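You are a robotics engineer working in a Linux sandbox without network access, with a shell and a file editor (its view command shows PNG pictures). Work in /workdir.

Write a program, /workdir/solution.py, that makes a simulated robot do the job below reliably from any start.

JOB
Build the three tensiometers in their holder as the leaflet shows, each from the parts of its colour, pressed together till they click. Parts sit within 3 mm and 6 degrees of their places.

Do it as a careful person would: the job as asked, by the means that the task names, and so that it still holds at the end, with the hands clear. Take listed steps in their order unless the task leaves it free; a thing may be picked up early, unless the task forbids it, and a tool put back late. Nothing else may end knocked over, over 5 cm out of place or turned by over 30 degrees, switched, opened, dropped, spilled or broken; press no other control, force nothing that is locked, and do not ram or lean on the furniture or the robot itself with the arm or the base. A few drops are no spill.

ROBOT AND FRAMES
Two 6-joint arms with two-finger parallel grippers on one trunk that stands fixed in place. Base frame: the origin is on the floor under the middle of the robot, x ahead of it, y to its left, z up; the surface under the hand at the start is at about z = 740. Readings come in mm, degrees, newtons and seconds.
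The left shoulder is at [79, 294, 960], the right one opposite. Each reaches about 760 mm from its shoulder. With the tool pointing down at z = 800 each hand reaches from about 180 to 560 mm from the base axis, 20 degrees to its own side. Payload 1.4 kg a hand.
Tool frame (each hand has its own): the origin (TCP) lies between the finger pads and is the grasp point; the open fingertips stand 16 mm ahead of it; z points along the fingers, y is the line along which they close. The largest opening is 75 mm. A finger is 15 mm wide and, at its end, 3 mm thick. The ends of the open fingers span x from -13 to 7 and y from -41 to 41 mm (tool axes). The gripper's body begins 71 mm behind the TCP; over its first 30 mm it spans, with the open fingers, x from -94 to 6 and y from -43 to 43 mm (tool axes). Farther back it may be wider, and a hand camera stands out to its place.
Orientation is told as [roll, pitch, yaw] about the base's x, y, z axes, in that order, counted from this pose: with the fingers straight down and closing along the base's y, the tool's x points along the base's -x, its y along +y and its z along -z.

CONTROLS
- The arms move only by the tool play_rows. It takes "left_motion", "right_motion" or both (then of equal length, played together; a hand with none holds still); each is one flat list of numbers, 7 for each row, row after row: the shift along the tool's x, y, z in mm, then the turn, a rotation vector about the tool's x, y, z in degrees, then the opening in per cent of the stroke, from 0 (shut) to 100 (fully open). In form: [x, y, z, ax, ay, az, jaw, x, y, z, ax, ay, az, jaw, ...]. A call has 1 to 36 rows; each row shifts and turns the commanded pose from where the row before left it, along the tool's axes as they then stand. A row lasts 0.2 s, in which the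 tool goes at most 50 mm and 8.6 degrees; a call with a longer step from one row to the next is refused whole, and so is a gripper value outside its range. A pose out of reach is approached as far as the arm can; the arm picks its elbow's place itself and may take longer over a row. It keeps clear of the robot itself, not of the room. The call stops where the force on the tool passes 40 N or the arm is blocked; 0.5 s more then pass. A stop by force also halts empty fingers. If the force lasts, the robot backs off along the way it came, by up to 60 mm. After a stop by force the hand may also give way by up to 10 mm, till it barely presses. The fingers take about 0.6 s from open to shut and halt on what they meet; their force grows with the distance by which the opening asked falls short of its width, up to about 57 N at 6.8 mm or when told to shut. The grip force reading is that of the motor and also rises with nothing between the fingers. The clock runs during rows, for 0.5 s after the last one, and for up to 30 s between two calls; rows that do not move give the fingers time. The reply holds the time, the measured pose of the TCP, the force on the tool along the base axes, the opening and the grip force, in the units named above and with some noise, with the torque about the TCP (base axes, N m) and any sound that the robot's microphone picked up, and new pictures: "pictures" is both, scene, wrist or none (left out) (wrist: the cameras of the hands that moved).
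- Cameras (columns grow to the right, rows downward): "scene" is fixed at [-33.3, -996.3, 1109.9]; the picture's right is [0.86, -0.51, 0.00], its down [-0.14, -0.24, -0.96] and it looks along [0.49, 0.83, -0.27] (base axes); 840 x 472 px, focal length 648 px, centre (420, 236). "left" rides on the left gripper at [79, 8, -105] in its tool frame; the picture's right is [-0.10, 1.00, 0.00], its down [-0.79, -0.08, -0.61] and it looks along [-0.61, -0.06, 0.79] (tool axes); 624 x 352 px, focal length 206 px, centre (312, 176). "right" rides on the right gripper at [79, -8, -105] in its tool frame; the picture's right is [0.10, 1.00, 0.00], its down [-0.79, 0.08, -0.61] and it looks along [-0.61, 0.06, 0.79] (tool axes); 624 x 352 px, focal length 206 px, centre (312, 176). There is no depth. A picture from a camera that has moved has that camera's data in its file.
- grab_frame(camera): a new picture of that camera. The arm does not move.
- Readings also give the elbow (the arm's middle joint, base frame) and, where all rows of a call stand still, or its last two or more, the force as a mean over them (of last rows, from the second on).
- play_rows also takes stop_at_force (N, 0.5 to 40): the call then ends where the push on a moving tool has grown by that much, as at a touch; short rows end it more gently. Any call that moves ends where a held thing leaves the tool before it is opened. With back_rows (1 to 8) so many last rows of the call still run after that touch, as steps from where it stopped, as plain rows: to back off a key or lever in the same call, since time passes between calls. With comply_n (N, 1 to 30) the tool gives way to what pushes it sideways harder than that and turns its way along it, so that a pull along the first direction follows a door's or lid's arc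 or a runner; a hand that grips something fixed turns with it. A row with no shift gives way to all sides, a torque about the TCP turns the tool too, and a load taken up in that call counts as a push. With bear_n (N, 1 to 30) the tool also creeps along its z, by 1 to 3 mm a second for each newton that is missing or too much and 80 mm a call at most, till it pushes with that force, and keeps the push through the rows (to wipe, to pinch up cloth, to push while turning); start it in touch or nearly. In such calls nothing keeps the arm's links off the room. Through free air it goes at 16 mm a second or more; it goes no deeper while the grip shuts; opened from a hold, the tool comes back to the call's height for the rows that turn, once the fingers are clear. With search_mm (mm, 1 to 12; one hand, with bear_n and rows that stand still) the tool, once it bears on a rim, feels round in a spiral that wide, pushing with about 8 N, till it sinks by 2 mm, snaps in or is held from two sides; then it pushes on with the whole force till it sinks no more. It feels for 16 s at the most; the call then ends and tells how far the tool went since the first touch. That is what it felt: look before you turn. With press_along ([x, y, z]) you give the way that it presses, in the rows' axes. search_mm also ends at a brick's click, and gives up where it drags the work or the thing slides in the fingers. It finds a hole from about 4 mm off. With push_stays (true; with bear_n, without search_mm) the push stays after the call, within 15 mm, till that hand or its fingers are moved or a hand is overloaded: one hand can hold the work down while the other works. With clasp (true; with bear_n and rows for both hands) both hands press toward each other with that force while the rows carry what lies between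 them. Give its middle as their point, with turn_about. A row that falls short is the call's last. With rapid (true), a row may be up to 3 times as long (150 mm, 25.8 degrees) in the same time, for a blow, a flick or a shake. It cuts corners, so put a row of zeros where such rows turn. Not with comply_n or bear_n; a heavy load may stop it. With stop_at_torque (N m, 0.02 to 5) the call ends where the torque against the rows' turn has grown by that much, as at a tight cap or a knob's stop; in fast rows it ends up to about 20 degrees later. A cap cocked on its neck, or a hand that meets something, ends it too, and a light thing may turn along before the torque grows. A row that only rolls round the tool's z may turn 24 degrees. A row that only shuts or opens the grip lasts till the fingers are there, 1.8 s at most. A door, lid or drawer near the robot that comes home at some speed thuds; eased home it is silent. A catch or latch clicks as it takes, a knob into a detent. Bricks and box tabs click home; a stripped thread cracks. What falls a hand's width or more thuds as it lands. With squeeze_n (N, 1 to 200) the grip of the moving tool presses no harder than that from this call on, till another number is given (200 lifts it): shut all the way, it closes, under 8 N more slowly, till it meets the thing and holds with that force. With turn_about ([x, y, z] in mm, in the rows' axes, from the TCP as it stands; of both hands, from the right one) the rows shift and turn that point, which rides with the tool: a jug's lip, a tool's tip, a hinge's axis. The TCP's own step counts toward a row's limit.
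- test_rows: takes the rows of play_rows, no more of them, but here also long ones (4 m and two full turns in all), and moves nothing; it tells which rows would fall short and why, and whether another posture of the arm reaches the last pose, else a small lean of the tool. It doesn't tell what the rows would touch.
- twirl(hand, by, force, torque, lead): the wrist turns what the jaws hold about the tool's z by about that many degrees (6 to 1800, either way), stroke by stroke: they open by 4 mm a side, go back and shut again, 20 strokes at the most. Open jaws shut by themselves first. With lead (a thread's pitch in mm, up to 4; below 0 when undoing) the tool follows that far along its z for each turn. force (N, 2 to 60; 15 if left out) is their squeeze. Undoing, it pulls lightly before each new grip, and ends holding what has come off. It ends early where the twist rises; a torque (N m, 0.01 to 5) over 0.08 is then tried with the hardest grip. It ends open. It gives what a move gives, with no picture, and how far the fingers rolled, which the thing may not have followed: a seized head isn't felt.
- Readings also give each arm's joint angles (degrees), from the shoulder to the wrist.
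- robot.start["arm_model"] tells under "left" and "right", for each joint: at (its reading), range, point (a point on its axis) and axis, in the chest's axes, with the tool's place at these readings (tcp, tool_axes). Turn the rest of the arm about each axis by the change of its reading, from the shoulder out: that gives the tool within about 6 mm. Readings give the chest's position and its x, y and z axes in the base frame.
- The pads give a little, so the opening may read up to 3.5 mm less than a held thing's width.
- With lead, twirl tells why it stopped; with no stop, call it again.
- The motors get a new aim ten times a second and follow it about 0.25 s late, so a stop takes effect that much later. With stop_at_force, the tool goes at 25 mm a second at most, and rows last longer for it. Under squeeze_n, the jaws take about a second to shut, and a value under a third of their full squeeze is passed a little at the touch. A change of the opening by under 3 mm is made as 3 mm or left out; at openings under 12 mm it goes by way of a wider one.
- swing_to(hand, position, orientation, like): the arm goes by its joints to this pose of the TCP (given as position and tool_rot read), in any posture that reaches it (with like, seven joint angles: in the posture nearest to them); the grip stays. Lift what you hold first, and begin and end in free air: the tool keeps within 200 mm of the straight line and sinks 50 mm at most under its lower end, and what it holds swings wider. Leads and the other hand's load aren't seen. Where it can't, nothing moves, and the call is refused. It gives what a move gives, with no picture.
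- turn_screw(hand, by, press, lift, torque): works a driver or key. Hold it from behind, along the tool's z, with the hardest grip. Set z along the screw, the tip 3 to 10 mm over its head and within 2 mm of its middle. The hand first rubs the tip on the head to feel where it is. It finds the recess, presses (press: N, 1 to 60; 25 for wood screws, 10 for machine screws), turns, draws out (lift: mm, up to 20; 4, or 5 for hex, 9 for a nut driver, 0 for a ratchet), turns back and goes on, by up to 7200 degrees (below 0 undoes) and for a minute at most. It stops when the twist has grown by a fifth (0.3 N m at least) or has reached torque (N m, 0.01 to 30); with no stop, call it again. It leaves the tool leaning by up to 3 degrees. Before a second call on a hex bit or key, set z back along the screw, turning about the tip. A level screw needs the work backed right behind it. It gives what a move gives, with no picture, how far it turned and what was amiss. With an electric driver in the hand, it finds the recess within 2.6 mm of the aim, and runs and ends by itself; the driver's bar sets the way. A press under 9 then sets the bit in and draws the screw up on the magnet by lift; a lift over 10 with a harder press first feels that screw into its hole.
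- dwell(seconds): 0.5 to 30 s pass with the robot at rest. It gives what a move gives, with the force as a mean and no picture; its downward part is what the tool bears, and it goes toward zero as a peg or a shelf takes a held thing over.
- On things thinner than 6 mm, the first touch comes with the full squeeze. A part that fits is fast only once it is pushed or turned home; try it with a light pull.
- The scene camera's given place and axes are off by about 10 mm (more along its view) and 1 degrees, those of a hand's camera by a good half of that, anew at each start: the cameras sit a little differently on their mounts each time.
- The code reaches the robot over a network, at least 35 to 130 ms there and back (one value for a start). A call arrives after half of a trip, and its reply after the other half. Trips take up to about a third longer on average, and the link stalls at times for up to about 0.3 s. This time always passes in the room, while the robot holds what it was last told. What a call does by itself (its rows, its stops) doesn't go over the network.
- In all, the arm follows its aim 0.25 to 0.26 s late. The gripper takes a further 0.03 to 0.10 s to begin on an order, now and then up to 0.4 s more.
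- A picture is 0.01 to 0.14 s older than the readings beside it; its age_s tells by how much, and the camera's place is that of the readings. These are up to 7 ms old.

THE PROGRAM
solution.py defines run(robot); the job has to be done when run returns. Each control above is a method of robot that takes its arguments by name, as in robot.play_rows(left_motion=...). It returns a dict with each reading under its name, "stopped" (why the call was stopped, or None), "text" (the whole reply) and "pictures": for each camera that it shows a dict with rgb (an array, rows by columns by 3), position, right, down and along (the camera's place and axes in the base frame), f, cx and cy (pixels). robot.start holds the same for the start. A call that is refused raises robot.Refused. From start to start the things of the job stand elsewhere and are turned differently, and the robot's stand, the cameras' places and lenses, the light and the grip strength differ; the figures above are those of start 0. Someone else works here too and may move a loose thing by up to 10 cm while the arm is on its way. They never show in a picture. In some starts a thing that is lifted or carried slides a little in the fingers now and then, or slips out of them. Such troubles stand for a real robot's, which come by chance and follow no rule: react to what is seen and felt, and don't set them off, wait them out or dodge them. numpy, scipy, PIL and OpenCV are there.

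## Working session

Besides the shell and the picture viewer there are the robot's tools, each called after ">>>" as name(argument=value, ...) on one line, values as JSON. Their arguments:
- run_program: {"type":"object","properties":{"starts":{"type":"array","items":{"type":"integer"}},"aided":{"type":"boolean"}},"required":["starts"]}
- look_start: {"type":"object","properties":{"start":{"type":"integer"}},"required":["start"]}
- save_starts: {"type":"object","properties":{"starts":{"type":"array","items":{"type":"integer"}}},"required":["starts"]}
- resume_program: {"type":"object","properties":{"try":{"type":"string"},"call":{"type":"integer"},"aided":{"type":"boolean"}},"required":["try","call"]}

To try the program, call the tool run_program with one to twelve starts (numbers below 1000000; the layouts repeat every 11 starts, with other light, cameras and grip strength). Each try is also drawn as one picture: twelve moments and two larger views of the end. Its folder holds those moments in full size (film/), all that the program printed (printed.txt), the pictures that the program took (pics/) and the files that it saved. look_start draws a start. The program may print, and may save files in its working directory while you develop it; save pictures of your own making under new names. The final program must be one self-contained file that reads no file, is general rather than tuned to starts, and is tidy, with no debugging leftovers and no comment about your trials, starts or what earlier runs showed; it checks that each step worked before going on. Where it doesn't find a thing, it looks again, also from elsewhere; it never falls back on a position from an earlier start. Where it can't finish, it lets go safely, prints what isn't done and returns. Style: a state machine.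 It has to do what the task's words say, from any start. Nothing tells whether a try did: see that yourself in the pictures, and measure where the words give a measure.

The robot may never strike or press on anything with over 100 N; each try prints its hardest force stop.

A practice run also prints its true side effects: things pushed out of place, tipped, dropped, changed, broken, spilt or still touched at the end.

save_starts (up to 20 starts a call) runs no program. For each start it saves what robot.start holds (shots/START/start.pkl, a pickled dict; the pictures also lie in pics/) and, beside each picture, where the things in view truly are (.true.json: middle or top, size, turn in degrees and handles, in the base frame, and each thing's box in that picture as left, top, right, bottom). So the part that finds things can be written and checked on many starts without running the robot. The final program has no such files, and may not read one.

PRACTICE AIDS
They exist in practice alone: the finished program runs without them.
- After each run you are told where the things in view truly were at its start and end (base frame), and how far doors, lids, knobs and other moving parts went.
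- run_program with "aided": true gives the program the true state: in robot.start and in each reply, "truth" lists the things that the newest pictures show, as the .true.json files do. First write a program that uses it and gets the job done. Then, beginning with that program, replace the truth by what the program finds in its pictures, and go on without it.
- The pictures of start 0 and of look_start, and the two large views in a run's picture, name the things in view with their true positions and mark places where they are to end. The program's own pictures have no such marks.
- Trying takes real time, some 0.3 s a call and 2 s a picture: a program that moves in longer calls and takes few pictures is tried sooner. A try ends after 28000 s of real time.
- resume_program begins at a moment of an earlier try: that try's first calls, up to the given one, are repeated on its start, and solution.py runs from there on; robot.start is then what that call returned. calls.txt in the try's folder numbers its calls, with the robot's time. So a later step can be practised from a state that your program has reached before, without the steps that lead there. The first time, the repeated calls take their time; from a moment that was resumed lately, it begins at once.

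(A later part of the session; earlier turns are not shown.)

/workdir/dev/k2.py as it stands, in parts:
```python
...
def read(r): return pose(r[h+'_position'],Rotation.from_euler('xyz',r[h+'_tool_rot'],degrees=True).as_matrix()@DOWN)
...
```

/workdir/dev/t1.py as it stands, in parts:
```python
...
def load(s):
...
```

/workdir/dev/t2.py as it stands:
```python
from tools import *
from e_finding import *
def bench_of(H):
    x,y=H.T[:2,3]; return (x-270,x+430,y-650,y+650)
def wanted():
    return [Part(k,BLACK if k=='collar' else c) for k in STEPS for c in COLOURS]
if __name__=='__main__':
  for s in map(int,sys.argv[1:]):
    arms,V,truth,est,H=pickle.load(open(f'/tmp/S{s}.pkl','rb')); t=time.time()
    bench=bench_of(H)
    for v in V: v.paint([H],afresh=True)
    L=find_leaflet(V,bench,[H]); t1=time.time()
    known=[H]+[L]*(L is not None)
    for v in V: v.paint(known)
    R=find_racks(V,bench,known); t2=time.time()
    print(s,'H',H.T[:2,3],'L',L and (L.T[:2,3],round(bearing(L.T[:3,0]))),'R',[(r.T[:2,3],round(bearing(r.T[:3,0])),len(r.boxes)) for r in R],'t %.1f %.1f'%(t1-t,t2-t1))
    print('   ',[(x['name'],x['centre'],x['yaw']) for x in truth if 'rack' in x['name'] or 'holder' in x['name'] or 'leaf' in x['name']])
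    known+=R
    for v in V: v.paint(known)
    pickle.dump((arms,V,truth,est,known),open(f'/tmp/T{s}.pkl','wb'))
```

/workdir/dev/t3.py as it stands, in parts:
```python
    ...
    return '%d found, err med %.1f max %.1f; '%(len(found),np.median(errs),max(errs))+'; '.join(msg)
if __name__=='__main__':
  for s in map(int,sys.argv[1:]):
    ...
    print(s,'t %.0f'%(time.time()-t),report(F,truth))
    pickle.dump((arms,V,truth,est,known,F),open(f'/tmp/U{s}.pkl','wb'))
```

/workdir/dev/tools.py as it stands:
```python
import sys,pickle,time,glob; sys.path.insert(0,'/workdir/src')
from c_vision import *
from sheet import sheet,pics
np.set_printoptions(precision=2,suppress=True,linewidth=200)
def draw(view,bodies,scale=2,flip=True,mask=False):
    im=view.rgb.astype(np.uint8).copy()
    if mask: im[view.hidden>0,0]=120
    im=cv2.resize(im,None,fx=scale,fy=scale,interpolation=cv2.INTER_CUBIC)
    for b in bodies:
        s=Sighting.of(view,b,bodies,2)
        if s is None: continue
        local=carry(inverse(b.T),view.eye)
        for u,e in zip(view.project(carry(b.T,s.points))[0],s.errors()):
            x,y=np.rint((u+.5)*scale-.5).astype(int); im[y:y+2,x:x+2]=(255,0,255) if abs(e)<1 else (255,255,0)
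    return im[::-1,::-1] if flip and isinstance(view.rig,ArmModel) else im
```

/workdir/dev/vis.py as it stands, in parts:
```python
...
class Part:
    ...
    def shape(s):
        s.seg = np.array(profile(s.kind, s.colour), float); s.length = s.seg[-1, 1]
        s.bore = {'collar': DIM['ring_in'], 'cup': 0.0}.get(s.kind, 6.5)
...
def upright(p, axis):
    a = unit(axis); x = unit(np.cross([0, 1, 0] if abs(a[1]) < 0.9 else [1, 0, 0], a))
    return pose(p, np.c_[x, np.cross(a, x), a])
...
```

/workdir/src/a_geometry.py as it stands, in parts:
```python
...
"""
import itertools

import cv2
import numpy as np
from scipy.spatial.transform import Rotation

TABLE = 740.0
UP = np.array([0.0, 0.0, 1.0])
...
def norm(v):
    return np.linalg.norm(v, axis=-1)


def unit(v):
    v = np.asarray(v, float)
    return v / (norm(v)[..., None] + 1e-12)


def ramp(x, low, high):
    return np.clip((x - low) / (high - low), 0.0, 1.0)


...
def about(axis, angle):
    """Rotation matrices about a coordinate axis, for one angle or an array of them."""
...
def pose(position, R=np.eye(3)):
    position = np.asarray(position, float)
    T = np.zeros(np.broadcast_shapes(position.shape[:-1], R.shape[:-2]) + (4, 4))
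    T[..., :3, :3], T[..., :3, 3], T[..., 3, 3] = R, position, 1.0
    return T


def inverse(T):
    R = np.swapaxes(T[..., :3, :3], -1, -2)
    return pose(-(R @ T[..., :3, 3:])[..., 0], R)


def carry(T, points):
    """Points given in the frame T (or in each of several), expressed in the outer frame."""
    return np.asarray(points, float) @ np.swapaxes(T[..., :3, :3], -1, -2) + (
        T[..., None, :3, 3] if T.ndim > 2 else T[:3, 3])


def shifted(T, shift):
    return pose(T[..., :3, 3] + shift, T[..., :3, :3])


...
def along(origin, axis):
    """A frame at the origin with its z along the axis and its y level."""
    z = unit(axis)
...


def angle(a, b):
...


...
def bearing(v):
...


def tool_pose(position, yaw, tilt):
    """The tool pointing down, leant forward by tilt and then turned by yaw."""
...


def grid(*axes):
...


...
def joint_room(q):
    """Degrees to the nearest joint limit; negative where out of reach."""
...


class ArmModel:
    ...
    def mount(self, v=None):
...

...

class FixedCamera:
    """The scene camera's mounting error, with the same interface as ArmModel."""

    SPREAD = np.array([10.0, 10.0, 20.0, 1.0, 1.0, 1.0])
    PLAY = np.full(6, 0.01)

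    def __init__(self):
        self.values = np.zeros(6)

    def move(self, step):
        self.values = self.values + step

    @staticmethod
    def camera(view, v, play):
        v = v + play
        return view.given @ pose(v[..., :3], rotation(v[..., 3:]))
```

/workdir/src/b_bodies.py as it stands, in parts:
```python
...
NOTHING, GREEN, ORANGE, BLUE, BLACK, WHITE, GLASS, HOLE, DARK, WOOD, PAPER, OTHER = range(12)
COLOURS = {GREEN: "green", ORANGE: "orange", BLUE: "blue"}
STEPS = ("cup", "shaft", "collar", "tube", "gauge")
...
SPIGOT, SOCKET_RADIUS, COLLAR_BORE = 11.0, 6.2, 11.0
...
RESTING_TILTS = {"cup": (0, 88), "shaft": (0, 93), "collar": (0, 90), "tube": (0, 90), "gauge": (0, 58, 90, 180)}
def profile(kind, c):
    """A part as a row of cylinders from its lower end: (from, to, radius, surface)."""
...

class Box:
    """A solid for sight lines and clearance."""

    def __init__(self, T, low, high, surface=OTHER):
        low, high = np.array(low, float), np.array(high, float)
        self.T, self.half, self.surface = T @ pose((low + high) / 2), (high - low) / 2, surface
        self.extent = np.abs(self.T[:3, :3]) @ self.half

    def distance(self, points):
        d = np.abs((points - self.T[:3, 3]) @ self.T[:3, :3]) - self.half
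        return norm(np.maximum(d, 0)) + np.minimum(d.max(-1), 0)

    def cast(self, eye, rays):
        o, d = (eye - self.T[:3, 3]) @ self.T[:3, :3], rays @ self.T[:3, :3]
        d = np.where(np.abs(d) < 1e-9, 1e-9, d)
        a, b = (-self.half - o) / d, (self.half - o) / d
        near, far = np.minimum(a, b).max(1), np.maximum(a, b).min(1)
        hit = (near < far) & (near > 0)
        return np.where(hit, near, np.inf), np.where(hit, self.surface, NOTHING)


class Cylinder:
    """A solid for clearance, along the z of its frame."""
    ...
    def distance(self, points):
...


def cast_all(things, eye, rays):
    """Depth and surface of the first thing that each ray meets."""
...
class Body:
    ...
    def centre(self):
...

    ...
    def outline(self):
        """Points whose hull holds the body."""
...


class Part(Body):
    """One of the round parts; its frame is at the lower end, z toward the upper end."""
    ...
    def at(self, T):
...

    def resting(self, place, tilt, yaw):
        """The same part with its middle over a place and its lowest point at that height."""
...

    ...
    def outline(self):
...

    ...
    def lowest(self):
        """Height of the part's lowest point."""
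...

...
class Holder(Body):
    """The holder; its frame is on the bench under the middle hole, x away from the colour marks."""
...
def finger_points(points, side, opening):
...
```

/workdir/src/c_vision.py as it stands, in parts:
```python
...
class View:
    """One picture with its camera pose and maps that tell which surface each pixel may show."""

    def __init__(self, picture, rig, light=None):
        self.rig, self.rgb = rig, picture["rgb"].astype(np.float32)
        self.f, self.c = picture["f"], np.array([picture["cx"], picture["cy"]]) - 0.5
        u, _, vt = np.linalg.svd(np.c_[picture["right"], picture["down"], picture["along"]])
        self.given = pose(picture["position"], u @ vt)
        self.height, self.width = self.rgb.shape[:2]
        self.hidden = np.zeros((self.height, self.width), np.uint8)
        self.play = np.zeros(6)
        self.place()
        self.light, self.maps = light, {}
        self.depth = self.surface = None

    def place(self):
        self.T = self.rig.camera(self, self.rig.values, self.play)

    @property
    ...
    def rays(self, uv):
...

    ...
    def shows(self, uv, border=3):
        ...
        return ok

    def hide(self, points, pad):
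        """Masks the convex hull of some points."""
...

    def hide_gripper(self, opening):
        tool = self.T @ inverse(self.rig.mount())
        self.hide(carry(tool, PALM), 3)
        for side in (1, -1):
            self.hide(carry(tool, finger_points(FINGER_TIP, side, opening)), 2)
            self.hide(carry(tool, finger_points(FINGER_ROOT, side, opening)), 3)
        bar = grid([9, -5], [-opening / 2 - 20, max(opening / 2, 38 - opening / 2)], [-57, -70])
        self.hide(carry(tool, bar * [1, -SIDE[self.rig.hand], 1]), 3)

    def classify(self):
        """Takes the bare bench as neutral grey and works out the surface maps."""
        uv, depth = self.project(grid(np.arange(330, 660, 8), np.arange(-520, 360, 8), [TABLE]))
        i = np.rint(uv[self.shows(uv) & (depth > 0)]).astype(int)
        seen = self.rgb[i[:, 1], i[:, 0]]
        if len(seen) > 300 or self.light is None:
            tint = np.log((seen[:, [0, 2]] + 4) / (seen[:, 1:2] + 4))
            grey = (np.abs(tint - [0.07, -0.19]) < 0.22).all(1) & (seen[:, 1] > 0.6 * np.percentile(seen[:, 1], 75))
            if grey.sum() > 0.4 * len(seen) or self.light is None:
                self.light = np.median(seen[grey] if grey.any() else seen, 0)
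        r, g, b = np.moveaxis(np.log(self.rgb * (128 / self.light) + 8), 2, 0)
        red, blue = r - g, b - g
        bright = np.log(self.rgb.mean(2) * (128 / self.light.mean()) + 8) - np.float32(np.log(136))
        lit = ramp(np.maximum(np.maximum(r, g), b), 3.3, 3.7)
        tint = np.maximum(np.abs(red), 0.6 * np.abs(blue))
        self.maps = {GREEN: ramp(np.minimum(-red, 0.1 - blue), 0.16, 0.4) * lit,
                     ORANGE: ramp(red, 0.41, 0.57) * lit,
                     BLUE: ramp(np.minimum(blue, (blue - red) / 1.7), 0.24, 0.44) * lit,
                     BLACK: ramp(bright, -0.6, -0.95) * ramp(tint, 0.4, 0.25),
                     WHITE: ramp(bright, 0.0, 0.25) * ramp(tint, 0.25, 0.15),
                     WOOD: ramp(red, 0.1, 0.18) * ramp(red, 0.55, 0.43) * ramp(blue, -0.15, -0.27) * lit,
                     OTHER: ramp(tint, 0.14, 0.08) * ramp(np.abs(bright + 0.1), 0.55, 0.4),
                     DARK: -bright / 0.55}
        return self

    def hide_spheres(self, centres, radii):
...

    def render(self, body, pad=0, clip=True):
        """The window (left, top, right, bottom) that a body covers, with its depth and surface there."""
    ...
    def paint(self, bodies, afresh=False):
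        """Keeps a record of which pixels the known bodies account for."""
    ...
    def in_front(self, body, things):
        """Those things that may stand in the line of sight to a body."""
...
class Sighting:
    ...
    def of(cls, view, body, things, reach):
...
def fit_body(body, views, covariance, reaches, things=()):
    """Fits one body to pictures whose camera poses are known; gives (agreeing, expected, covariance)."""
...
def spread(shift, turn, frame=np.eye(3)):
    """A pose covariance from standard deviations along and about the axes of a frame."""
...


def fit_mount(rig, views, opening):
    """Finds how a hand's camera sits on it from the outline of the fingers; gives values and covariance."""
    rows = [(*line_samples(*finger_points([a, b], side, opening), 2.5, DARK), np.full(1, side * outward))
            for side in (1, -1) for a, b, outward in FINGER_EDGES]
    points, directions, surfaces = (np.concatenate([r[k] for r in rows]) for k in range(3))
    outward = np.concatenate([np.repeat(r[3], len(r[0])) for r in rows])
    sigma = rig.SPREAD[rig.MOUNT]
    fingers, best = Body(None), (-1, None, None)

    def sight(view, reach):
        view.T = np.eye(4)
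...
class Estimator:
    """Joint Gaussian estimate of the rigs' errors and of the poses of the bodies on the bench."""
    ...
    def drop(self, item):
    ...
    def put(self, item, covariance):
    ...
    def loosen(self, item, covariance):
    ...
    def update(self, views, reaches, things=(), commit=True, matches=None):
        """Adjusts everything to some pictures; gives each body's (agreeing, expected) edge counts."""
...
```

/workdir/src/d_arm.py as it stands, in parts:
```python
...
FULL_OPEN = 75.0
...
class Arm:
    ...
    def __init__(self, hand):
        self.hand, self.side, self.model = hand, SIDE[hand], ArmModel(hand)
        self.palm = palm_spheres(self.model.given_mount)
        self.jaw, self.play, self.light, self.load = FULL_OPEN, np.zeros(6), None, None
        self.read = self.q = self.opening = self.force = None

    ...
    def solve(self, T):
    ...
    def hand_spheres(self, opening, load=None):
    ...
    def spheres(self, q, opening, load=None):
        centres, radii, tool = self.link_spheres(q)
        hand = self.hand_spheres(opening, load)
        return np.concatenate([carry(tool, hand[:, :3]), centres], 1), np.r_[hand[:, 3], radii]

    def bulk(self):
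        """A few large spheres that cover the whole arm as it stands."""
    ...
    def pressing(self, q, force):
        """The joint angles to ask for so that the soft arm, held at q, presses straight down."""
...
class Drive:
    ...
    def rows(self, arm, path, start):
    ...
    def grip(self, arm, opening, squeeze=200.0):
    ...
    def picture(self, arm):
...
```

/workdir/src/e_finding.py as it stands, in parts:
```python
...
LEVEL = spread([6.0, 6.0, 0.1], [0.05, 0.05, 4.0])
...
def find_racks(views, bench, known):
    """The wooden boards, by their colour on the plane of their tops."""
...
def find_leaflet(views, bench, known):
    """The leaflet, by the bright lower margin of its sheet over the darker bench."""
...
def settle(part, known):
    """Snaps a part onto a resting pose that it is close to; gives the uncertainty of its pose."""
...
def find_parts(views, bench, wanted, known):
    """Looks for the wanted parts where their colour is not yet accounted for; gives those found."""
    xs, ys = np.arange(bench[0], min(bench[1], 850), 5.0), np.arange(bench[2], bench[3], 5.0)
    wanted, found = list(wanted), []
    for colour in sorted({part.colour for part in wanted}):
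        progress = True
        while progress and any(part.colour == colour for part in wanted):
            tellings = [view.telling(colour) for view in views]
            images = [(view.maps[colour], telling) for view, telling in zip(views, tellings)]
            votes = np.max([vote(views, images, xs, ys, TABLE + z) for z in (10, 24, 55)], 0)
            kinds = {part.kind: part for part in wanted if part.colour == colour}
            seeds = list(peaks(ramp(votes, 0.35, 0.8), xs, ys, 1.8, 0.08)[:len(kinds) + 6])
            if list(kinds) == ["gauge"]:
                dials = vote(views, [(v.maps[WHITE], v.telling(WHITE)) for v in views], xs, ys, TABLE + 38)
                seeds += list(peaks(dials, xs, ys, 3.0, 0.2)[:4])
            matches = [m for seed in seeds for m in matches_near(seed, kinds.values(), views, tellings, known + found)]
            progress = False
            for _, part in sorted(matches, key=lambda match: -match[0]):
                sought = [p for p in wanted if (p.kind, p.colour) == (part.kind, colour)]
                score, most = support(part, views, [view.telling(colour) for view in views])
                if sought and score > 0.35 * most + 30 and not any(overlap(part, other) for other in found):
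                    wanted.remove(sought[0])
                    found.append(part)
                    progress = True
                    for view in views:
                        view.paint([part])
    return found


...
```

```bash
cd /workdir; python - <<'E'
p='src/a_geometry.py'; s=open(p).read()
s=s[:s.index('\n\nclass FixedCamera')]
open(p,'w').write(s)

p='src/b_bodies.py'; s=open(p).read()
s=s.replace('''class Box:
    """A solid for sight''','''def seat_height(kind, colour):
    """How far a part's lower end stands above that of the cup in a finished tensiometer."""
    shaft = profile("cup", colour)[-1][0]
    tube = shaft + profile("shaft", colour)[-1][0]
    return {"cup": 0.0, "shaft": shaft, "collar": shaft + 19.0, "tube": tube,
            "gauge": tube + profile("tube", colour)[-1][0]}[kind]


def joined(sections, kind, colour):
    """The profile of a stack with one more part in its place."""
    new = np.array(profile(kind, colour), float) + np.array([1, 1, 0, 0]) * seat_height(kind, colour)
    low, high = new[0, 0], new[-1, 1]
    return [*((a, min(b, low), r, s) for a, b, r, s in sections if a < low - 0.1), *new,
            *((max(a, high), b, r, s) for a, b, r, s in sections if b > high)]


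class Box:
    """A solid for sight''')
open(p,'w').write(s)

p='src/c_vision.py'; s=open(p).read()
s=s.replace('''    def __init__(self, picture, rig, light=None):
        self.rig, self.rgb = rig, picture["rgb"].astype(np.float32)
''','''    def __init__(self, picture, rig, opening, other_arm, light):
        self.rig, self.opening, self.other_arm = rig, opening, other_arm
        self.rgb = picture["rgb"].astype(np.float32)
''')
s=s.replace('''        self.place()
        self.light, self.maps = light, {}
        self.depth = self.surface = None
''','''        self.light, self.maps = light, {}
        self.depth = self.surface = None
        self.place()
        self.mask()
        self.classify()
''')
s=s.replace('''    def hide_gripper(self, opening):
        tool = self.T @ inverse(self.rig.mount())
''','''    def mask(self):
        """Hides the pixels that show the robot itself."""
        tool, opening = self.T @ inverse(self.rig.mount()), self.opening
        self.hidden[:] = 0
        self.hide_spheres(*self.other_arm)
''')
s=s.replace('''                     DARK: -bright / 0.55}
        return self
''','''                     DARK: -bright / 0.55}
''')
s=s.replace("def fit_mount(rig, views, opening):","def fit_mount(rig, views):").replace("*finger_points([a, b], side, opening), 2.5","*finger_points([a, b], side, views[0].opening), 2.5")
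s=s.replace('''    for view in views:
        view.place()
    return best
''','''    return best[1:]
''')
open(p,'w').write(s)
E
cat > src/f_world.py <<'E'
from e_finding import *  #DEV


# ---------------------------------------------------------------- what is known of the bench

BENCH = np.array([-270.0, 430.0, -650.0, 650.0])
PLATFORM = Box(np.eye(4), (-300, -420, 760), (135, 420, 855))


class World:
    """The fixtures, the loose parts and the stacks in the holder, kept up to date by each look."""

    def __init__(self, drive):
        self.drive = drive
        self.estimator = Estimator(arm.model for arm in drive.arms)
        self.holder = self.bench = None
        self.fixtures, self.parts, self.stacks = [], [], {}
        self.missing = [Part(kind, BLACK if kind == "collar" else colour) for kind in STEPS for colour in COLOURS]
        self.edge_counts = {}

    @property
    def things(self):
        return self.fixtures + self.parts + list(self.stacks.values())

    def room(self):
        """The bench, the walls at its back and left end, and the robot's stand."""
        if self.bench is None:
            return [Box(np.eye(4), (0, -2000, 0), (2000, 2000, TABLE + 170)), PLATFORM]
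        x0, x1, y0, y1 = self.bench
        return [Box(np.eye(4), (x0 - 10, y0 - 10, 0), (x1, y1, TABLE)), PLATFORM,
                Box(np.eye(4), (-500, y1, 0), (x1, y1 + 500, 2000)), Box(np.eye(4), (x1, y0, 0), (x1 + 500, y1, 2000))]

    def snap(self, arm):
        view = View(self.drive.picture(arm), arm.model, arm.opening, self.drive.other(arm).bulk(), arm.light)
        arm.light = view.light
        return view

    def calibrate(self, views):
        """Works out the arms' errors from pictures of the fingers and of the holder; tells whether it was seen."""
        for model in (arm.model for arm in self.drive.arms):
            own = [view for view in views if view.rig is model]
            P = np.diag(model.SPREAD ** 2)
            model.values[model.MOUNT], P[model.MOUNT, model.MOUNT] = fit_mount(model, own[:3])
            self.estimator.put(model, P)
            for view in own:
                view.place()
                view.mask()
        sightings = list(filter(None, map(sight_holder, views)))
        if len({s.view.rig for s in sightings}) < 2:
            return False
        x, y, _ = np.median([s.body.T[:3, 3] for s in sightings], 0)
        self.holder = Holder(pose([x, y, TABLE], about(2, np.median([bearing(s.body.T[:3, 0]) for s in sightings]))))
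        self.add(self.holder, spread([40.0, 40.0, 0.05], [0.02, 0.02, 8.0]))
        for sighting in sightings:
            sighting.body = self.holder
        self.estimator.update([s.view for s in sightings], (40, 20, 10, 5, 3), commit=False,
                              matches=[[s] for s in sightings])
        self.estimator.update(views, (6, 4, 3, 2), commit=False)
        self.bench = BENCH + np.repeat(self.holder.centre[:2], 2)
        return True

    def map(self, views):
        """Finds the leaflet, the racks and the parts, and fits everything to the pictures together."""
        self.repaint(views)
        leaflet = find_leaflet(views, self.bench, self.things)
        if leaflet:
            self.fixtures.append(leaflet)
        self.repaint(views)
        for rack in find_racks(views, self.bench, self.things):
            self.add(rack, LEVEL)
        self.estimator.update(views, (4, 3, 2), self.things, commit=False)
        self.discover(views)
        self.estimator.update(views, (3, 2, 2), self.things)
        self.discover(views)

    def repaint(self, views):
        for view in views:
            view.paint(self.things, afresh=True)

    def add(self, thing, covariance):
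        (self.parts if isinstance(thing, Part) else self.fixtures).append(thing)
        self.estimator.put(thing, covariance)

    def remove(self, part):
        self.estimator.drop(part)
        self.parts = [other for other in self.parts if other is not part]

    def lose(self, part):
        """Gives up a part's place; the search for it begins where it was."""
        self.remove(part)
        self.missing.insert(0, part)

    def discover(self, views):
        self.repaint(views)
        for part in find_parts(views, self.bench, self.missing, self.things):
            self.missing.remove(next(p for p in self.missing if (p.kind, p.colour) == (part.kind, part.colour)))
            self.add(part, settle(part, self.things))

    def look(self, arm, target=None):
        """Takes a picture and adjusts the estimates to it; parts that have gone from their places are given up."""
        view = self.snap(arm)
        if arm.load:
            self.measure_load(arm, view)
        held = [arm.held()] if arm.load else []
        for part in [p for p in self.parts if self.paint_share(p, view, held) < 0.2]:
            self.lose(part)
        self.estimator.loosen(arm.model, np.diag((0.03 * arm.model.SPREAD) ** 2))
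        if target in self.parts:
            self.estimator.loosen(target, spread([0.7, 0.7, 0.15], [0.3, 0.3, 1.5]))
        elif target in self.stacks.values():
            self.estimator.loosen(target, self.wobble(target))
        self.edge_counts = self.estimator.update([view], (5, 3, 2, 2), self.things + held)
        arm.play = view.play
        for part in held:
            view.hide(part.outline(), 3)
        self.trace(view, arm, target)  #DEV
        return view

    def paint_share(self, part, view, held):
        """The share of a part's visible paint that has its colour in the picture; 1 where too little shows."""
        drawn = view.render(part)
        if not drawn:
            return 1.0
        (x0, y0, _, _), depth, surface = drawn
        uv = np.argwhere(surface == part.colour)[:, ::-1] + [x0, y0]
        blocked = cast_all(view.in_front(part, self.things + held), view.eye, view.rays(uv))[0]
        x, y = uv[view.shows(uv) & (blocked > depth[surface == part.colour])].T
        return view.maps[part.colour][y, x].mean() if len(x) > max(120, 0.4 * len(uv)) else 1.0

    def agreement(self, thing):
        """The share of a thing's edges that the last look found where they should be."""
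        agreeing, expected = self.edge_counts.get(thing, (0, 0))
        return agreeing / (expected + 5)

    def measure_load(self, arm, view):
        """Fits the held part to the picture, as it was taken up or else as it has slid since."""
        tool, fits = view.T @ inverse(arm.model.mount()), []
        for shift, turn, reaches, bonus in ((0.6, 1.5, (3, 2, 2), 0.1), (5.0, 8.0, (12, 9, 6, 4, 3, 2, 2), 0.0)):
            part = arm.load.at(tool @ arm.taken)
            covariance = spread([shift, 0.4, shift], [0.7, turn, 0.7], tool[:3, :3])
            agreeing, expected, _ = fit_body(part, [view], covariance, reaches, list(self.stacks.values()))
            fits.append((agreeing / (expected + 5) + bonus, bonus, inverse(tool) @ part.T))
        arm.load_agreement, as_taken, arm.load.T = max(fits, key=lambda fit: fit[0])
        if not as_taken:
            arm.taken = arm.load.T

    @staticmethod
    def wobble(stack):
        """How a stack may have rocked in its hole."""
        J = np.eye(6)
        J[:3, 3:] = np.radians(np.cross(np.eye(3), stack.middle)).T
        return J @ spread([0.4, 0.4, 0.1], [0.8, 0.8, 0.01]) @ J.T

    def place_of(self, kind, colour, upright=False):
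        """Where a part belongs: on its stack as that stands, or as it should stand."""
        base = self.stacks[colour].T if colour in self.stacks and not upright else self.holder.seat(colour)
        return base @ pose(seat_height(kind, colour) * UP)

    def build(self, kind, colour):
        """Records one more part on a stack."""
        old = self.stacks.get(colour)
        self.estimator.drop(old)
        stack = Part("cup", colour, self.holder.seat(colour), joined(old.sections if old else [], kind, colour))
        self.stacks[colour] = stack
        self.estimator.put(stack, self.wobble(stack))
E
cat > src/g_plan.py <<'E'
from f_world import *  #DEV


# ---------------------------------------------------------------- planning

Grip = namedtuple("Grip", "arm T width cost")
Hold = namedtuple("Hold", "cost tool opening way_out")
Transfer = namedtuple("Transfer", "cost part grip pick goal")

LIFT, STAND_OFF, PRESS_PLANNED = 45.0, 65.0, 28.0
JOINT_LEVERS = np.array([8.0, 8.0, 6.0, 4.0, 3.0, 1.5])


def grips_for(part, arms):
    """The ways of holding a part, each as the part's pose in the tool's frame."""
    heights = {"cup": (52, 57), "shaft": np.arange(part.length - 26, 35, -24), "collar": (5.6,),
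               "tube": (8, 39), "gauge": (25.5,)}[part.kind]
    pads = [(3.5, 0, 13.3)] if part.kind == "collar" else [(0, 0, 3), (0, 0, 7.5), (0, 0, 10.5)]
    grips = []
    for arm, (depth, pad) in itertools.product(arms, enumerate(pads)):
        for (rank, height), lean in itertools.product(enumerate(heights), np.arange(-150, 151, 7.5)):
            radius = next(radius for low, high, radius, _ in part.sections if height < high)
            T = pose(pad, about(1, 180 + lean)) @ pose(-height * UP)
            grips.append(Grip(arm, T, 2 * radius, 0.3 * depth + 0.2 * rank + 0.4 * ramp(abs(lean), 35, 10)))
        if part.length < FULL_OPEN - 4 and part.kind != "collar":
            grips += [Grip(arm, pose(pad, about(0, side)) @ pose(-part.middle), part.length, 2.0) for side in (90, -90)]
    return grips


class Space:
    """What one arm has to keep clear of."""

    NEAR, TOUCH, MARGIN = 7.0, 0.3, 18.0

    def __init__(self, world, arm, without=(), extra=()):
        self.arm = arm
        other_arm = [Cylinder(pose(c), -r, r, r) for c, r in zip(*world.drive.other(arm).bulk())]
        own_base = [Cylinder(pose(arm.model.root), -110, 35, 55)]
        things = [thing for thing in (*world.things, *extra) if thing not in without]
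        self.groups = [[box] for box in world.room()] + [other_arm, own_base] + [thing.solids() for thing in things]
        self.bounds = [(np.min([s.T[:3, 3] - s.extent for s in solids], 0), np.max([s.T[:3, 3] + s.extent for s in solids], 0))
                       for solids in self.groups]

    def gaps(self, q, opening, load, far):
        """The distance from the arm to each obstacle, up to far, for each row of joint angles."""
        centres, radii = self.arm.spheres(q, opening, load)
        owners, radii = np.repeat(np.arange(len(centres)), len(radii)), np.tile(radii, len(centres))
        gaps, centres = np.full((len(self.groups), len(centres)), float(far)), centres.reshape(-1, 3)
        bottoms = centres[:, 2] - radii - far
        for gap, solids, (low, high) in zip(gaps, self.groups, self.bounds):
            near = np.flatnonzero(bottoms < high[2])
            for k in (1, 0):
                near = near[np.abs(centres[near, k] - (low[k] + high[k]) / 2) - radii[near] < (high[k] - low[k]) / 2 + far]
            if len(near):
                distances = np.min([solid.distance(centres[near]) for solid in solids], 0)
                np.minimum.at(gap, owners[near], distances - radii[near])
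        return gaps.T

    def toll(self, tools, opening, wanted=NEAR):
        """What it costs to pass along each row of tool poses; infinite where that can't be done."""
        q = self.arm.solve(tools)
        cost, ok = np.full(len(q), np.inf), joint_room(q).min(1) > 1
        if ok.any():
            gaps = self.gaps(q[ok].reshape(-1, 6), opening, None, wanted).reshape(ok.sum(), q.shape[1], -1).min(1)
            tight = (1 - gaps / wanted) ** 2
            cost[ok] = np.where(gaps.min(1) > self.TOUCH, 0.4 * tight[:, 0] + 3 * tight[:, 1:].sum(1), np.inf)
        return cost

    def route(self, goal):
        """Corners of a free path in joint space to the goal, from a lazily checked roadmap; None if there is none."""
        arm, ends = self.arm, np.array([self.arm.q, goal])
        opening = arm.opening if arm.load else max(arm.opening, arm.jaw)
        slack = 0.8 * self.gaps(ends, opening, arm.load, self.MARGIN) - 0.5

        def free(q):
            away = norm((q[:, None] - ends) * JOINT_LEVERS)[..., None]
            needed = np.minimum((slack + 0.12 * away).min(1), 0.8 * self.MARGIN)
            return (self.gaps(q, opening, arm.load, self.MARGIN) >= needed).all(1)

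        def passable(a, b):
            return free(np.linspace(a, b, 3 + int(norm((b - a) * JOINT_LEVERS) / 10))).all()

        if passable(*ends):
            return [goal]
        random = np.random.default_rng(0)
        raised = arm.solve(shifted(arm.model.tool(ends)[:, None], grid([0, -60], [0], [30, 70, 130]))).reshape(-1, 6)
        blend = ends[0] + random.random((160, 1)) * (ends[1] - ends[0])
        folded = blend + random.random((160, 1)) * (np.c_[blend[:, 0], np.tile([-15, 95, 60, 0, 0], (160, 1))] - blend)
        nodes = np.vstack([raised, folded + random.normal(size=(160, 6)) * [8, 8, 8, 12, 8, 10]])
        nodes = nodes[joint_room(nodes) > 2]
        nodes = np.vstack([ends, nodes[free(nodes)]])
        lengths, checked = norm((nodes[:, None] - nodes) * JOINT_LEVERS) + 20, set()
        for _ in range(1500):
            total, previous = dijkstra(lengths, indices=1, return_predecessors=True)
            if np.isinf(total[0]):
                break
            path = [0]
            while path[-1] != 1:
                path.append(previous[path[-1]])
            for a, b in zip(path, path[1:]):
                if (a, b) not in checked and not passable(nodes[a], nodes[b]):
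                    lengths[a, b] = lengths[b, a] = np.inf
                    break
                checked.add((a, b))
            else:
                return list(nodes[path[1:]])
        return None


def posture_cost(q):
    return np.where(joint_room(q) > 2, 4 * ramp(joint_room(q), 14, 2) ** 2 + (q[..., 4] / 65) ** 2 + (q[..., 5] / 120) ** 2,
                    np.inf)


class Site:
    """A part at one place, with the ways in which a hand can get at it there."""

    SPINS = pose(np.zeros(3), about(2, np.arange(0.0, 360.0, 10.0)))

    def __init__(self, world, part, grips, rise=LIFT, pressed=False, without=()):
        self.world, self.part, self.grips, self.rise, self.without = world, part, grips, rise, without
        self.tools = along(part.T[:3, 3], part.axis) @ self.SPINS @ inverse(np.array([g.T for g in grips]))[:, None]
        self.rough = np.full(self.tools.shape[:2], np.inf)
        usable = (np.abs(self.tools[..., 2, 1]) < 0.55) & (self.tools[..., 2, 2] < 0.45)
        for arm in {grip.arm for grip in grips}:
            own = usable & np.array([grip.arm is arm for grip in grips])[:, None]
            T, hand = self.tools[own], arm.hand_spheres(30.0)
            q = arm.solve(T) if own.any() else np.zeros((0, 6))
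            cost = posture_cost(q) + 4 * np.abs(T[:, 2, 1])
            cost[(T[:, 2, :3] @ hand[:, :3].T - hand[:, 3]).min(1) + T[:, 2, 3] < TABLE] = np.inf
            if pressed:
                lead = arm.pressing(q, PRESS_PLANNED)
                cost = np.where(joint_room(lead) > 0, cost + np.abs(lead - q)[:, 3:].sum(1) / 12, np.inf)
            self.rough[own] = cost
        self.least, self.holds, self.spaces = self.rough.min(1), {}, {}

    def hold(self, k):
        """The best way to be at the part with one of the grips, or None."""
        if k not in self.holds:
            self.holds[k] = min(self.options(k), key=lambda hold: hold.cost, default=None)
        return self.holds[k]

    def options(self, k):
        arm, _, width, _ = self.grips[k]
        if arm not in self.spaces:
            self.spaces[arm] = [Space(self.world, arm, self.without, extra) for extra in ([], [self.part])]
        around, with_part = self.spaces[arm]
        spins = np.argsort(self.rough[k])[:np.isfinite(self.rough[k]).sum()]
        tools, best = self.tools[k, spins], np.inf
        for opening in np.minimum([width + 14, width + 7], FULL_OPEN):
            costs = self.rough[k, spins] + with_part.toll(tools[:, None], opening)
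            for cost, tool, rough in sorted(zip(costs, tools, self.rough[k, spins]), key=lambda row: row[0]):
                if cost >= best:
                    break
                rising = around.toll(shifted(tool, np.linspace(0, self.rise, 6)[1:, None] * UP)[None], width)[0]
                if np.isfinite(rising):
                    back = -tool[:3, 2]
                    ways = STAND_OFF * unit([back, back + UP, UP, back * [1, 1, 0] + 0.2 * UP])
                    paths = shifted(tool, ways[:, None] * np.array([0, 0.12, 0.26, 0.42, 0.6, 0.8, 1])[:, None])
                    tolls = with_part.toll(paths, opening) + 0.5 * with_part.toll(paths[:, -1:], opening, Space.MARGIN)
                    total = rough + tolls.min() + 0.5 * rising
                    if total < best:
                        best = total
                        yield Hold(total, tool, opening, ways[tolls.argmin()])


def least_cost(source, goal):
    return source.least + goal.least + [grip.cost for grip in source.grips]


def transfer(source, goal, limit=np.inf):
    """The cheapest way to take a part from one site to another in one grip, or None."""
    bounds, best = least_cost(source, goal), None
    for k in np.argsort(bounds):
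        if bounds[k] >= limit - 0.3:
            break
        if source.hold(k) and goal.hold(k):
            cost = source.hold(k).cost + goal.hold(k).cost + source.grips[k].cost
            if cost < limit:
                limit, best = cost, Transfer(cost, source.part, source.grips[k], source.hold(k), goal)
    return best


class Planner:
    """Chooses how to take each part to its place, and where to look from."""

    GOOD_ENOUGH = 13.0

    def __init__(self, world):
        self.world, self.arms = world, world.drive.arms

    def seat(self, part, colour, grips, upright=True):
        """The site of a part's place on its stack; a collar is let go of on the way down its shaft."""
        T, stack = self.world.place_of(part.kind, colour, upright), self.world.stacks.get(colour)
        if part.kind == "collar":
            T = T @ pose((stack.length - SPIGOT - 30 - seat_height("collar", colour)) * UP)
        rise = {"cup": 55.0, "collar": 60.0}.get(part.kind, 32.0)
        return Site(self.world, part.at(T), grips, rise, pressed=part.kind not in ("cup", "collar"), without=[part])

    def free_spots(self, part):
        """A few places on the bare bench with room all round, in easy reach."""
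        x0, _, y0, y1 = self.world.bench
        spots = grid(np.arange(x0 + 65, 600, 15), np.arange(y0 + 100, y1 - 150, 15), [TABLE + 0.8])
        room = np.min([solid.distance(spots + 8 * UP) for thing in self.world.things if thing is not part
                       for solid in thing.solids()], 0) - part.length / 2
        awkward = np.min([np.abs(norm((spots - arm.model.root)[:, :2]) - 370) for arm in self.arms], 0)
        worth = np.where(room > 18, np.minimum(room, 65) - 0.25 * awkward - 0.03 * norm(spots - part.centre), -np.inf)
        chosen = []
        while len(chosen) < 4 and np.isfinite(worth.max()):
            chosen.append(spots[worth.argmax()])
            worth[norm(spots - chosen[-1]) < 130] = -np.inf
        return chosen

    def rests(self, part, grips):
        """Sites on the bench at which a part can be set down."""
        return [Site(self.world, part.resting(spot, tilt, yaw), grips, without=[part])
                for spot in self.free_spots(part) for tilt in RESTING_TILTS[part.kind] if tilt < 180
                for yaw in (np.arange(0, 360, 30) if tilt else [0])]

    def fetch(self, parts, colour):
        """The next transfer toward seating one of these parts, and whether it ends on the stack."""
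        grips = grips_for(parts[0], self.arms)
        sources = [Site(self.world, part, grips, without=[part]) for part in parts]
        seat = self.seat(parts[0], colour, grips)
        direct = min(filter(None, (transfer(source, seat) for source in sources)), key=lambda t: t.cost, default=None)
        if direct and direct.cost < self.GOOD_ENOUGH:
            return direct, True
        for source in sources:
            detour = self.regrasp(source, seat, direct.cost - 3 if direct else np.inf)
            if detour:
                return detour, False
        return (direct, True) if direct else (self.clear_round(parts[0]), False)

    def regrasp(self, source, seat, limit):
        """A transfer to a place on the bench from which the part can be seated, or at least is nearer to upright."""
        part, best = source.part, None
        if not any(source.hold(k) for k in np.argsort(source.least)[:np.isfinite(source.least).sum()]):
            return None
        rests = self.rests(part, source.grips)
        bounds = [max(least_cost(source, rest).min(), least_cost(rest, seat).min()) for rest in rests]
        for bound, rest in sorted(zip(bounds, rests), key=lambda row: row[0])[:25]:
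            onward = bound < limit - 1 and transfer(rest, seat, limit)
            first = onward and transfer(source, rest, limit)
            if first:
                best, limit = first, max(first.cost, onward.cost)
        if np.isinf(limit):
            return self.set_aside(source, [rest for rest in rests if rest.part.tilt < part.tilt + 5])
        return best

    @staticmethod
    def set_aside(source, rests):
        best = None
        for rest in sorted(rests, key=lambda rest: least_cost(source, rest).min())[:12]:
            best = transfer(source, rest, best.cost if best else np.inf) or best
        return best

    def clear_round(self, part):
        """A transfer that takes a loose neighbour out of the way."""
        for other in sorted(self.world.parts, key=lambda other: norm(other.centre - part.centre))[1:]:
            if norm(other.centre - part.centre) < 110:
                source = Site(self.world, other, grips_for(other, self.arms), without=[other])
                rests = [rest for rest in self.rests(other, source.grips) if norm(rest.part.centre - part.centre) > 130]
                move = self.set_aside(source, rests)
                if move:
                    return move
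        return None

    def vantage(self, point, used, arms=None):
        """An arm and joint angles from which its camera sees a point, from a direction unlike the used ones."""
        best = (-np.inf, None, None)
        for arm in arms or self.arms:
            yaws, tilts, reach = grid(np.arange(-75, 76, 25), np.arange(-20, 81, 20), [110, 170]).T
            tools = tool_pose(np.tile(point, (len(yaws), 1)), yaws + bearing(point - arm.model.root), tilts)
            tools = tools @ pose(-np.c_[np.full(len(reach), 50), 0 * reach, reach])
            costs = posture_cost(arm.solve(tools)) + 3 * Space(self.world, arm).toll(tools[:, None], FULL_OPEN, 35.0)
            for tool, cost in zip(tools[costs < 5], costs[costs < 5]):
                eye = (tool @ arm.model.mount())[:3, 3]
                hidden = cast_all(self.world.fixtures, eye, (point - eye)[None])[0][0] < 0.9
                worth = min([angle(eye - point, other - point) for other in used] + [45]) / 10 - cost - 5 * hidden
                worth -= norm((arm.solve(tool) - arm.q) * JOINT_LEVERS) / 600
                if worth > best[0]:
                    best = (worth, arm, arm.solve(tool))
        return best[1:]
E
python - <<'E'
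p='/workdir/src/a_geometry.py'; s=open(p).read()
s=s.replace("import itertools\n","import itertools\nfrom collections import namedtuple\n").replace("from scipy.spatial","from scipy.sparse.csgraph import dijkstra\nfrom scipy.spatial")
open(p,'w').write(s)
p='/workdir/src/d_arm.py'; s=open(p).read()
s=s.replace('''        self.jaw, self.play, self.light, self.load = FULL_OPEN, np.zeros(6), None, None
''','''        self.jaw, self.play, self.light = FULL_OPEN, np.zeros(6), None
        self.load = self.taken = self.load_agreement = None
''')
s=s.replace('''        return np.concatenate([carry(tool, hand[:, :3]), centres], 1), np.r_[hand[:, 3], radii]''','''        return np.concatenate([carry(tool, hand[:, :3]), centres[:, 3:]], 1), np.r_[hand[:, 3], radii[3:]]''')
open(p,'w').write(s)
E
```

```text
(no output)
```

```bash
cd /workdir/dev; python t3.py 1 7 >/dev/null; cat > p1.py <<'E'
from t2 import *
from g_plan import *
PARK={'left':[0,-5,100,80,0,0],'right':[-25,-5,100,80,0,0]}
class FD:
    def __init__(s,arms): s.arms=arms
    def other(s,a): return s.arms[a is s.arms[0]]
def world(s):
    arms,V,truth,est,known,F=pickle.load(open(f'/tmp/U{s}.pkl','rb'))
    A=[]
    for h in SIDE:
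        a=Arm(h); a.model=arms[h].model; a.opening=75.; a.q=np.array(PARK[h],float); A.append(a)
    w=World(FD(A)); w.holder=known[0]; w.fixtures=list(known); w.parts=list(F); w.missing=[]; w.bench=BENCH+np.repeat(w.holder.centre[:2],2)
    return w
def lean(g):
    a=g.T[:3,2]; return 'end' if abs(a[1])>.9 else '%d'%round(np.degrees(np.arctan2(-a[0],-a[2])))
def simulate(w,verbose=True):
    P=Planner(w); out=[]; ok=True
    for kind in STEPS:
        for colour in COLOURS:
            for attempt in range(5):
                parts=[p for p in w.parts if p.kind==kind and p.colour in (colour,BLACK)]; t=time.time()
                m,final=P.fetch(parts,colour)
                if not m: out.append('FAIL %s %s t%d y%d'%(parts[0],parts[0].centre.round(),parts[0].tilt,bearing(parts[0].axis))); ok=False; w.remove(parts[0]); break
                a=m.grip.arm; k=m.goal.grips.index(m.grip) if 0 else [g is m.grip for g in m.goal.grips].index(True); h=m.goal.hold(k)
                r1=Space(w,a).route(a.solve(shifted(m.pick.tool,m.pick.way_out))); q0=a.q
                w.remove(m.part); a.q=a.solve(shifted(m.pick.tool,LIFT*UP)); a.load=m.part.at(m.grip.T); a.opening=m.grip.width
                r2=Space(w,a).route(a.solve(shifted(h.tool,m.goal.rise*UP))); a.load=None; a.q=q0; a.opening=75.
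                out.append('%s%s%s %s%s c%.0f%s%s %.0fs'%('' if final else '*',COLOURS.get(m.part.colour,'k')[0],m.part.kind[:3],a.hand[0],lean(m.grip),m.cost,'' if r1 else ' NOROUTE1','' if r2 else ' NOROUTE2',time.time()-t))
                if final: break
                w.add(m.goal.part,np.eye(6))
            else: out.append('LOOP'); ok=False
            w.build(kind,colour)
    return ok,out
if __name__=='__main__':
    for s in map(int,sys.argv[1:]): print(s,' | '.join(simulate(world(s))[1]),flush=True)
E
(python p1.py 0 1 2 3 4 5 > /tmp/o1 2>&1 & python p1.py 6 7 8 9 10 > /tmp/o2 2>&1; wait; cat /tmp/o1 /tmp/o2)
```

```text
0 gcup l45 c0 0s | ocup l52 c0 0s | bcup l60 c0 0s | *gsha lend c5 2s | gsha l60 c3 0s | osha l38 c2 0s | bsha l60 c2 0s | kcol l30 c1 0s | kcol r22 c1 0s | FAIL drip collar [590. -38. 745.] t0 y-21 | *gtub r105 c1 2s | gtub r60 c3 0s | *otub r105 c1 2s | otub r60 c3 0s | btub r60 c3 0s | ggau r30 c1 0s | ogau r30 c1 0s | bgau r30 c1 1s
1 gcup l52 c0 0s | ocup l45 c0 0s | bcup r45 c0 0s | gsha r90 c4 0s | osha l38 c2 0s | bsha l60 c2 0s | kcol r38 c0 0s | kcol r15 c1 0s | kcol r15 c1 0s | gtub r-45 c4 0s | *otub lend c3 2s | otub l82 c3 0s | btub r60 c3 0s | ggau r30 c1 0s | FAIL orange gauge [ 565. -203.  758.] t0 y-58 | bgau r30 c1 0s
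2 gcup r52 c2 1s | ocup r-38 c2 1s | bcup r45 c0 0s | gsha r90 c5 0s | osha r45 c2 0s | bsha r68 c2 1s | kcol l52 c0 0s | kcol r38 c0 0s | kcol r30 c1 0s | FAIL green tube [ 674. -333.  752.] t89 y-97 | FAIL orange tube [ 630. -260.  752.] t89 y28 | btub r75 c3 0s | *bgau r-30 c1 2s | FAIL green gauge [ 433. -294.  756.] t179 y-112 | ogau r30 c1 0s | bgau r-38 c3 0s
3 gcup l38 c0 0s | ocup r52 c0 0s | bcup r45 c0 0s | gsha r90 c3 0s | osha l38 c1 0s | bsha l60 c2 0s | kcol r22 c1 0s | kcol r22 c1 0s | *kcol r7 c1 1s | kcol r38 c0 0s | gtub r60 c4 0s | otub r68 c4 0s | *btub r-113 c3 NOROUTE1 5s | btub l75 c3 0s | ggau r30 c1 0s | ogau r30 c1 0s | bgau r30 c1 0s
4 gcup r52 c0 0s | ocup r45 c0 0s | bcup l52 c0 0s | FAIL green shaft [361. 150. 751.] t93 y81 | osha l38 c1 0s | bsha r52 c2 0s | kcol r38 c0 0s | kcol r38 c0 0s | kcol r22 c1 0s | gtub r90 c3 1s | otub r90 c4 1s | btub r-60 c4 0s | ggau l30 c1 0s | ogau r22 c1 0s | bgau r22 c1 0s
5 gcup l45 c0 0s | ocup l45 c0 0s | bcup l52 c1 0s | gsha l82 c4 0s | osha l38 c2 0s | bsha l60 c2 0s | kcol r38 c0 0s | kcol r38 c0 0s | kcol r22 c1 0s | gtub r82 c3 1s | otub l90 c3 0s | btub r-38 c4 0s | ggau r30 c1 0s | ogau r30 c1 0s | bgau r30 c1 0s
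6 gcup l45 c0 0s | *ocup r90 c1 2s | ocup r68 c1 0s | bcup r45 c0 0s | gsha r-45 c4 0s | osha r52 c2 0s | bsha r75 c2 1s | kcol r38 c0 0s | kcol r38 c0 0s | kcol r38 c0 0s | gtub r-38 c5 1s | *otub r113 c1 2s | otub r75 c3 1s | btub r75 c4 0s | ggau r30 c1 1s | ogau r38 c2 1s | FAIL blue gauge [ 647. -181.  757.] t0 y-7
7 gcup l45 c0 0s | ocup r45 c0 0s | *bcup l90 c1 2s | bcup l60 c1 1s | gsha l-60 c4 0s | osha l38 c1 0s | bsha l52 c2 0s | kcol r38 c0 1s | kcol r22 c1 0s | FAIL drip collar [595.  12. 745.] t0 y2 | gtub r68 c4 0s | otub l60 c3 0s | btub r-60 c5 1s | ggau r38 c2 0s | ogau r90 c4 1s | bgau r30 c1 0s
8 gcup r45 c0 0s | ocup l45 c0 0s | bcup l52 c0 0s | *gsha l128 c1 1s | gsha r75 c3 0s | osha l38 c1 0s | bsha l60 c2 0s | kcol r38 c0 0s | kcol r30 c1 0s | kcol r30 c1 1s | gtub r75 c3 1s | otub r-38 c5 1s | btub r60 c3 0s | ggau r30 c1 0s | ogau r22 c1 0s | bgau r30 c1 1s
9 gcup r45 c0 0s | ocup r45 c0 0s | bcup r60 c0 0s | gsha r68 c3 0s | osha r30 c1 0s | bsha r52 c2 0s | kcol r38 c0 0s | kcol r30 c1 0s | kcol r-38 c1 0s | *gtub r120 c2 2s | gtub r68 c3 1s | otub r60 c4 0s | btub r60 c3 0s | ggau r22 c1 0s | ogau r22 c1 0s | bgau r30 c1 0s
10 gcup l45 c0 0s | *kcol r30 c1 1s | *btub r-90 c1 1s | FAIL orange cup [ 531. -224.  751.] t89 y-86 | bcup l68 c1 0s | gsha l82 c6 1s | osha r45 c2 0s | bsha l75 c2 0s | kcol r38 c0 0s | *kcol r30 c1 1s | kcol r38 c0 0s | *kcol r0 c1 0s | kcol r38 c0 0s | gtub r-45 c6 0s | *otub rend c3 2s | otub r82 c3 0s | btub l75 c4 0s | ggau r45 c2 0s | ogau r38 c2 0s | bgau r45 c2 0s
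```

```bash
cd /workdir/dev; cat > p2.py <<'E'
from p1 import *
for s in map(int,sys.argv[1:]):
    w=world(s); out=[]
    for p in w.parts:
        G=grips_for(p,w.drive.arms); S=Site(w,p,G,without=[p]); best=None
        for k in np.argsort(S.least)[:np.isfinite(S.least).sum()]:
            if best and S.least[k]>best[0]-.5: break
            h=S.hold(k)
            if h and (not best or h.cost<best[0]): best=(h.cost,G[k].arm.hand[0]+lean(G[k]))
        if not best or best[0]>4: out.append('%s %s t%d y%d: %s'%(p,p.centre.round(),p.tilt,bearing(p.axis),best and '%.1f %s'%best))
    print(s,' | '.join(out))
E
python p2.py 0 1 2 3 4 5 6 7 8 9 10
```

```text
0 
1 
2 green gauge [ 433. -294.  756.] t179 y-112: None
3 
4 green shaft [361. 150. 751.] t93 y81: None
5 
6 
7 
8 
9 
10 orange cup [ 531. -224.  751.] t89 y-86: None
```

```bash
cd /workdir/dev; cat > p3.py <<'E'
from p1 import *
s=int(sys.argv[1]); w=world(s); p=min(w.parts,key=lambda p:norm(p.centre[:2]-[float(sys.argv[2]),float(sys.argv[3])]))
G=grips_for(p,w.drive.arms); S=Site(w,p,G,without=[p]); rows=[]
print(p,p.centre,p.lowest(),p.tilt,np.isfinite(S.rough).sum())
for a in w.drive.arms:
    sp=Space(w,a,[p],[p]); names=['table','plat','wall','back','arm','base']+[str(t) if isinstance(t,Part) else type(t).__name__ for t in w.things if t is not p]+['self']
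    for k,j in np.argwhere(np.isfinite(S.rough)):
        if G[k].arm is a:
            q=a.solve(S.tools[k,j]); g=sp.gaps(q[None],min(G[k].width+7,75),None,10)[0]
            rows.append((g.min(),a.hand,lean(G[k]),j*10,G[k].T[:3,3].round(),q.round(),{names[i]:round(g[i],1) for i in np.flatnonzero(g<3)}))
for r in sorted(rows,key=lambda r:-r[0])[:5]: print(*r[1:])
E
python p3.py 10 531 -224; python p3.py 4 361 150
```

```text
orange cup [ 530.56 -224.16  751.39] 739.4376066573525 89.09341218619626 152
right 113 10 [48.  0. -9.] [ 12.  50.  84.  35. -24. 102.] {'table': np.float64(0.2), 'Holder': np.float64(-0.6)}
right 105 10 [50.  0. -3.] [  9.  48.  86.  32. -17.  98.] {'table': np.float64(0.7), 'Holder': np.float64(-0.7)}
right -113 190 [-48.   0.  -9.] [ 22.  60.  72.  40. -25. -67.] {'table': np.float64(0.4), 'Holder': np.float64(-0.7)}
right -105 190 [-50.   0.  -3.] [ 20.  56.  77.  36. -18. -71.] {'table': np.float64(0.9), 'Holder': np.float64(-0.7)}
right 97 10 [52.  0.  4.] [ 6. 48. 87. 30. -9. 95.] {'table': np.float64(1.3), 'Holder': np.float64(-0.8)}
green shaft [360.88 149.59 750.88] 739.062381933046 93.47762898724669 57
right end 50 [  0. -35.  10.] [ 65.  67.  54.  44. -37.  67.] {'table': np.float64(-0.8), 'Rack': np.float64(-2.3)}
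left end 50 [  0. -35.  10.] [-27.  22. 150. -31.   8. -25.] {'table': np.float64(-0.8), 'Rack': np.float64(-2.3)}
left -98 170 [-44.   0.   5.] [-33.  31. 122.  20.   5.  56.] {'table': np.float64(0.9), 'Rack': np.float64(-2.7)}
left -90 170 [-44.   0.  10.] [-30.  28. 126.  15.  -2.  60.] {'table': np.float64(0.9), 'Rack': np.float64(-3.2)}
left -128 180 [-35.   0. -16.] [-42.  55.  91.  55.  24.  43.] {'table': np.float64(1.6), 'Rack': np.float64(-3.4)}
```

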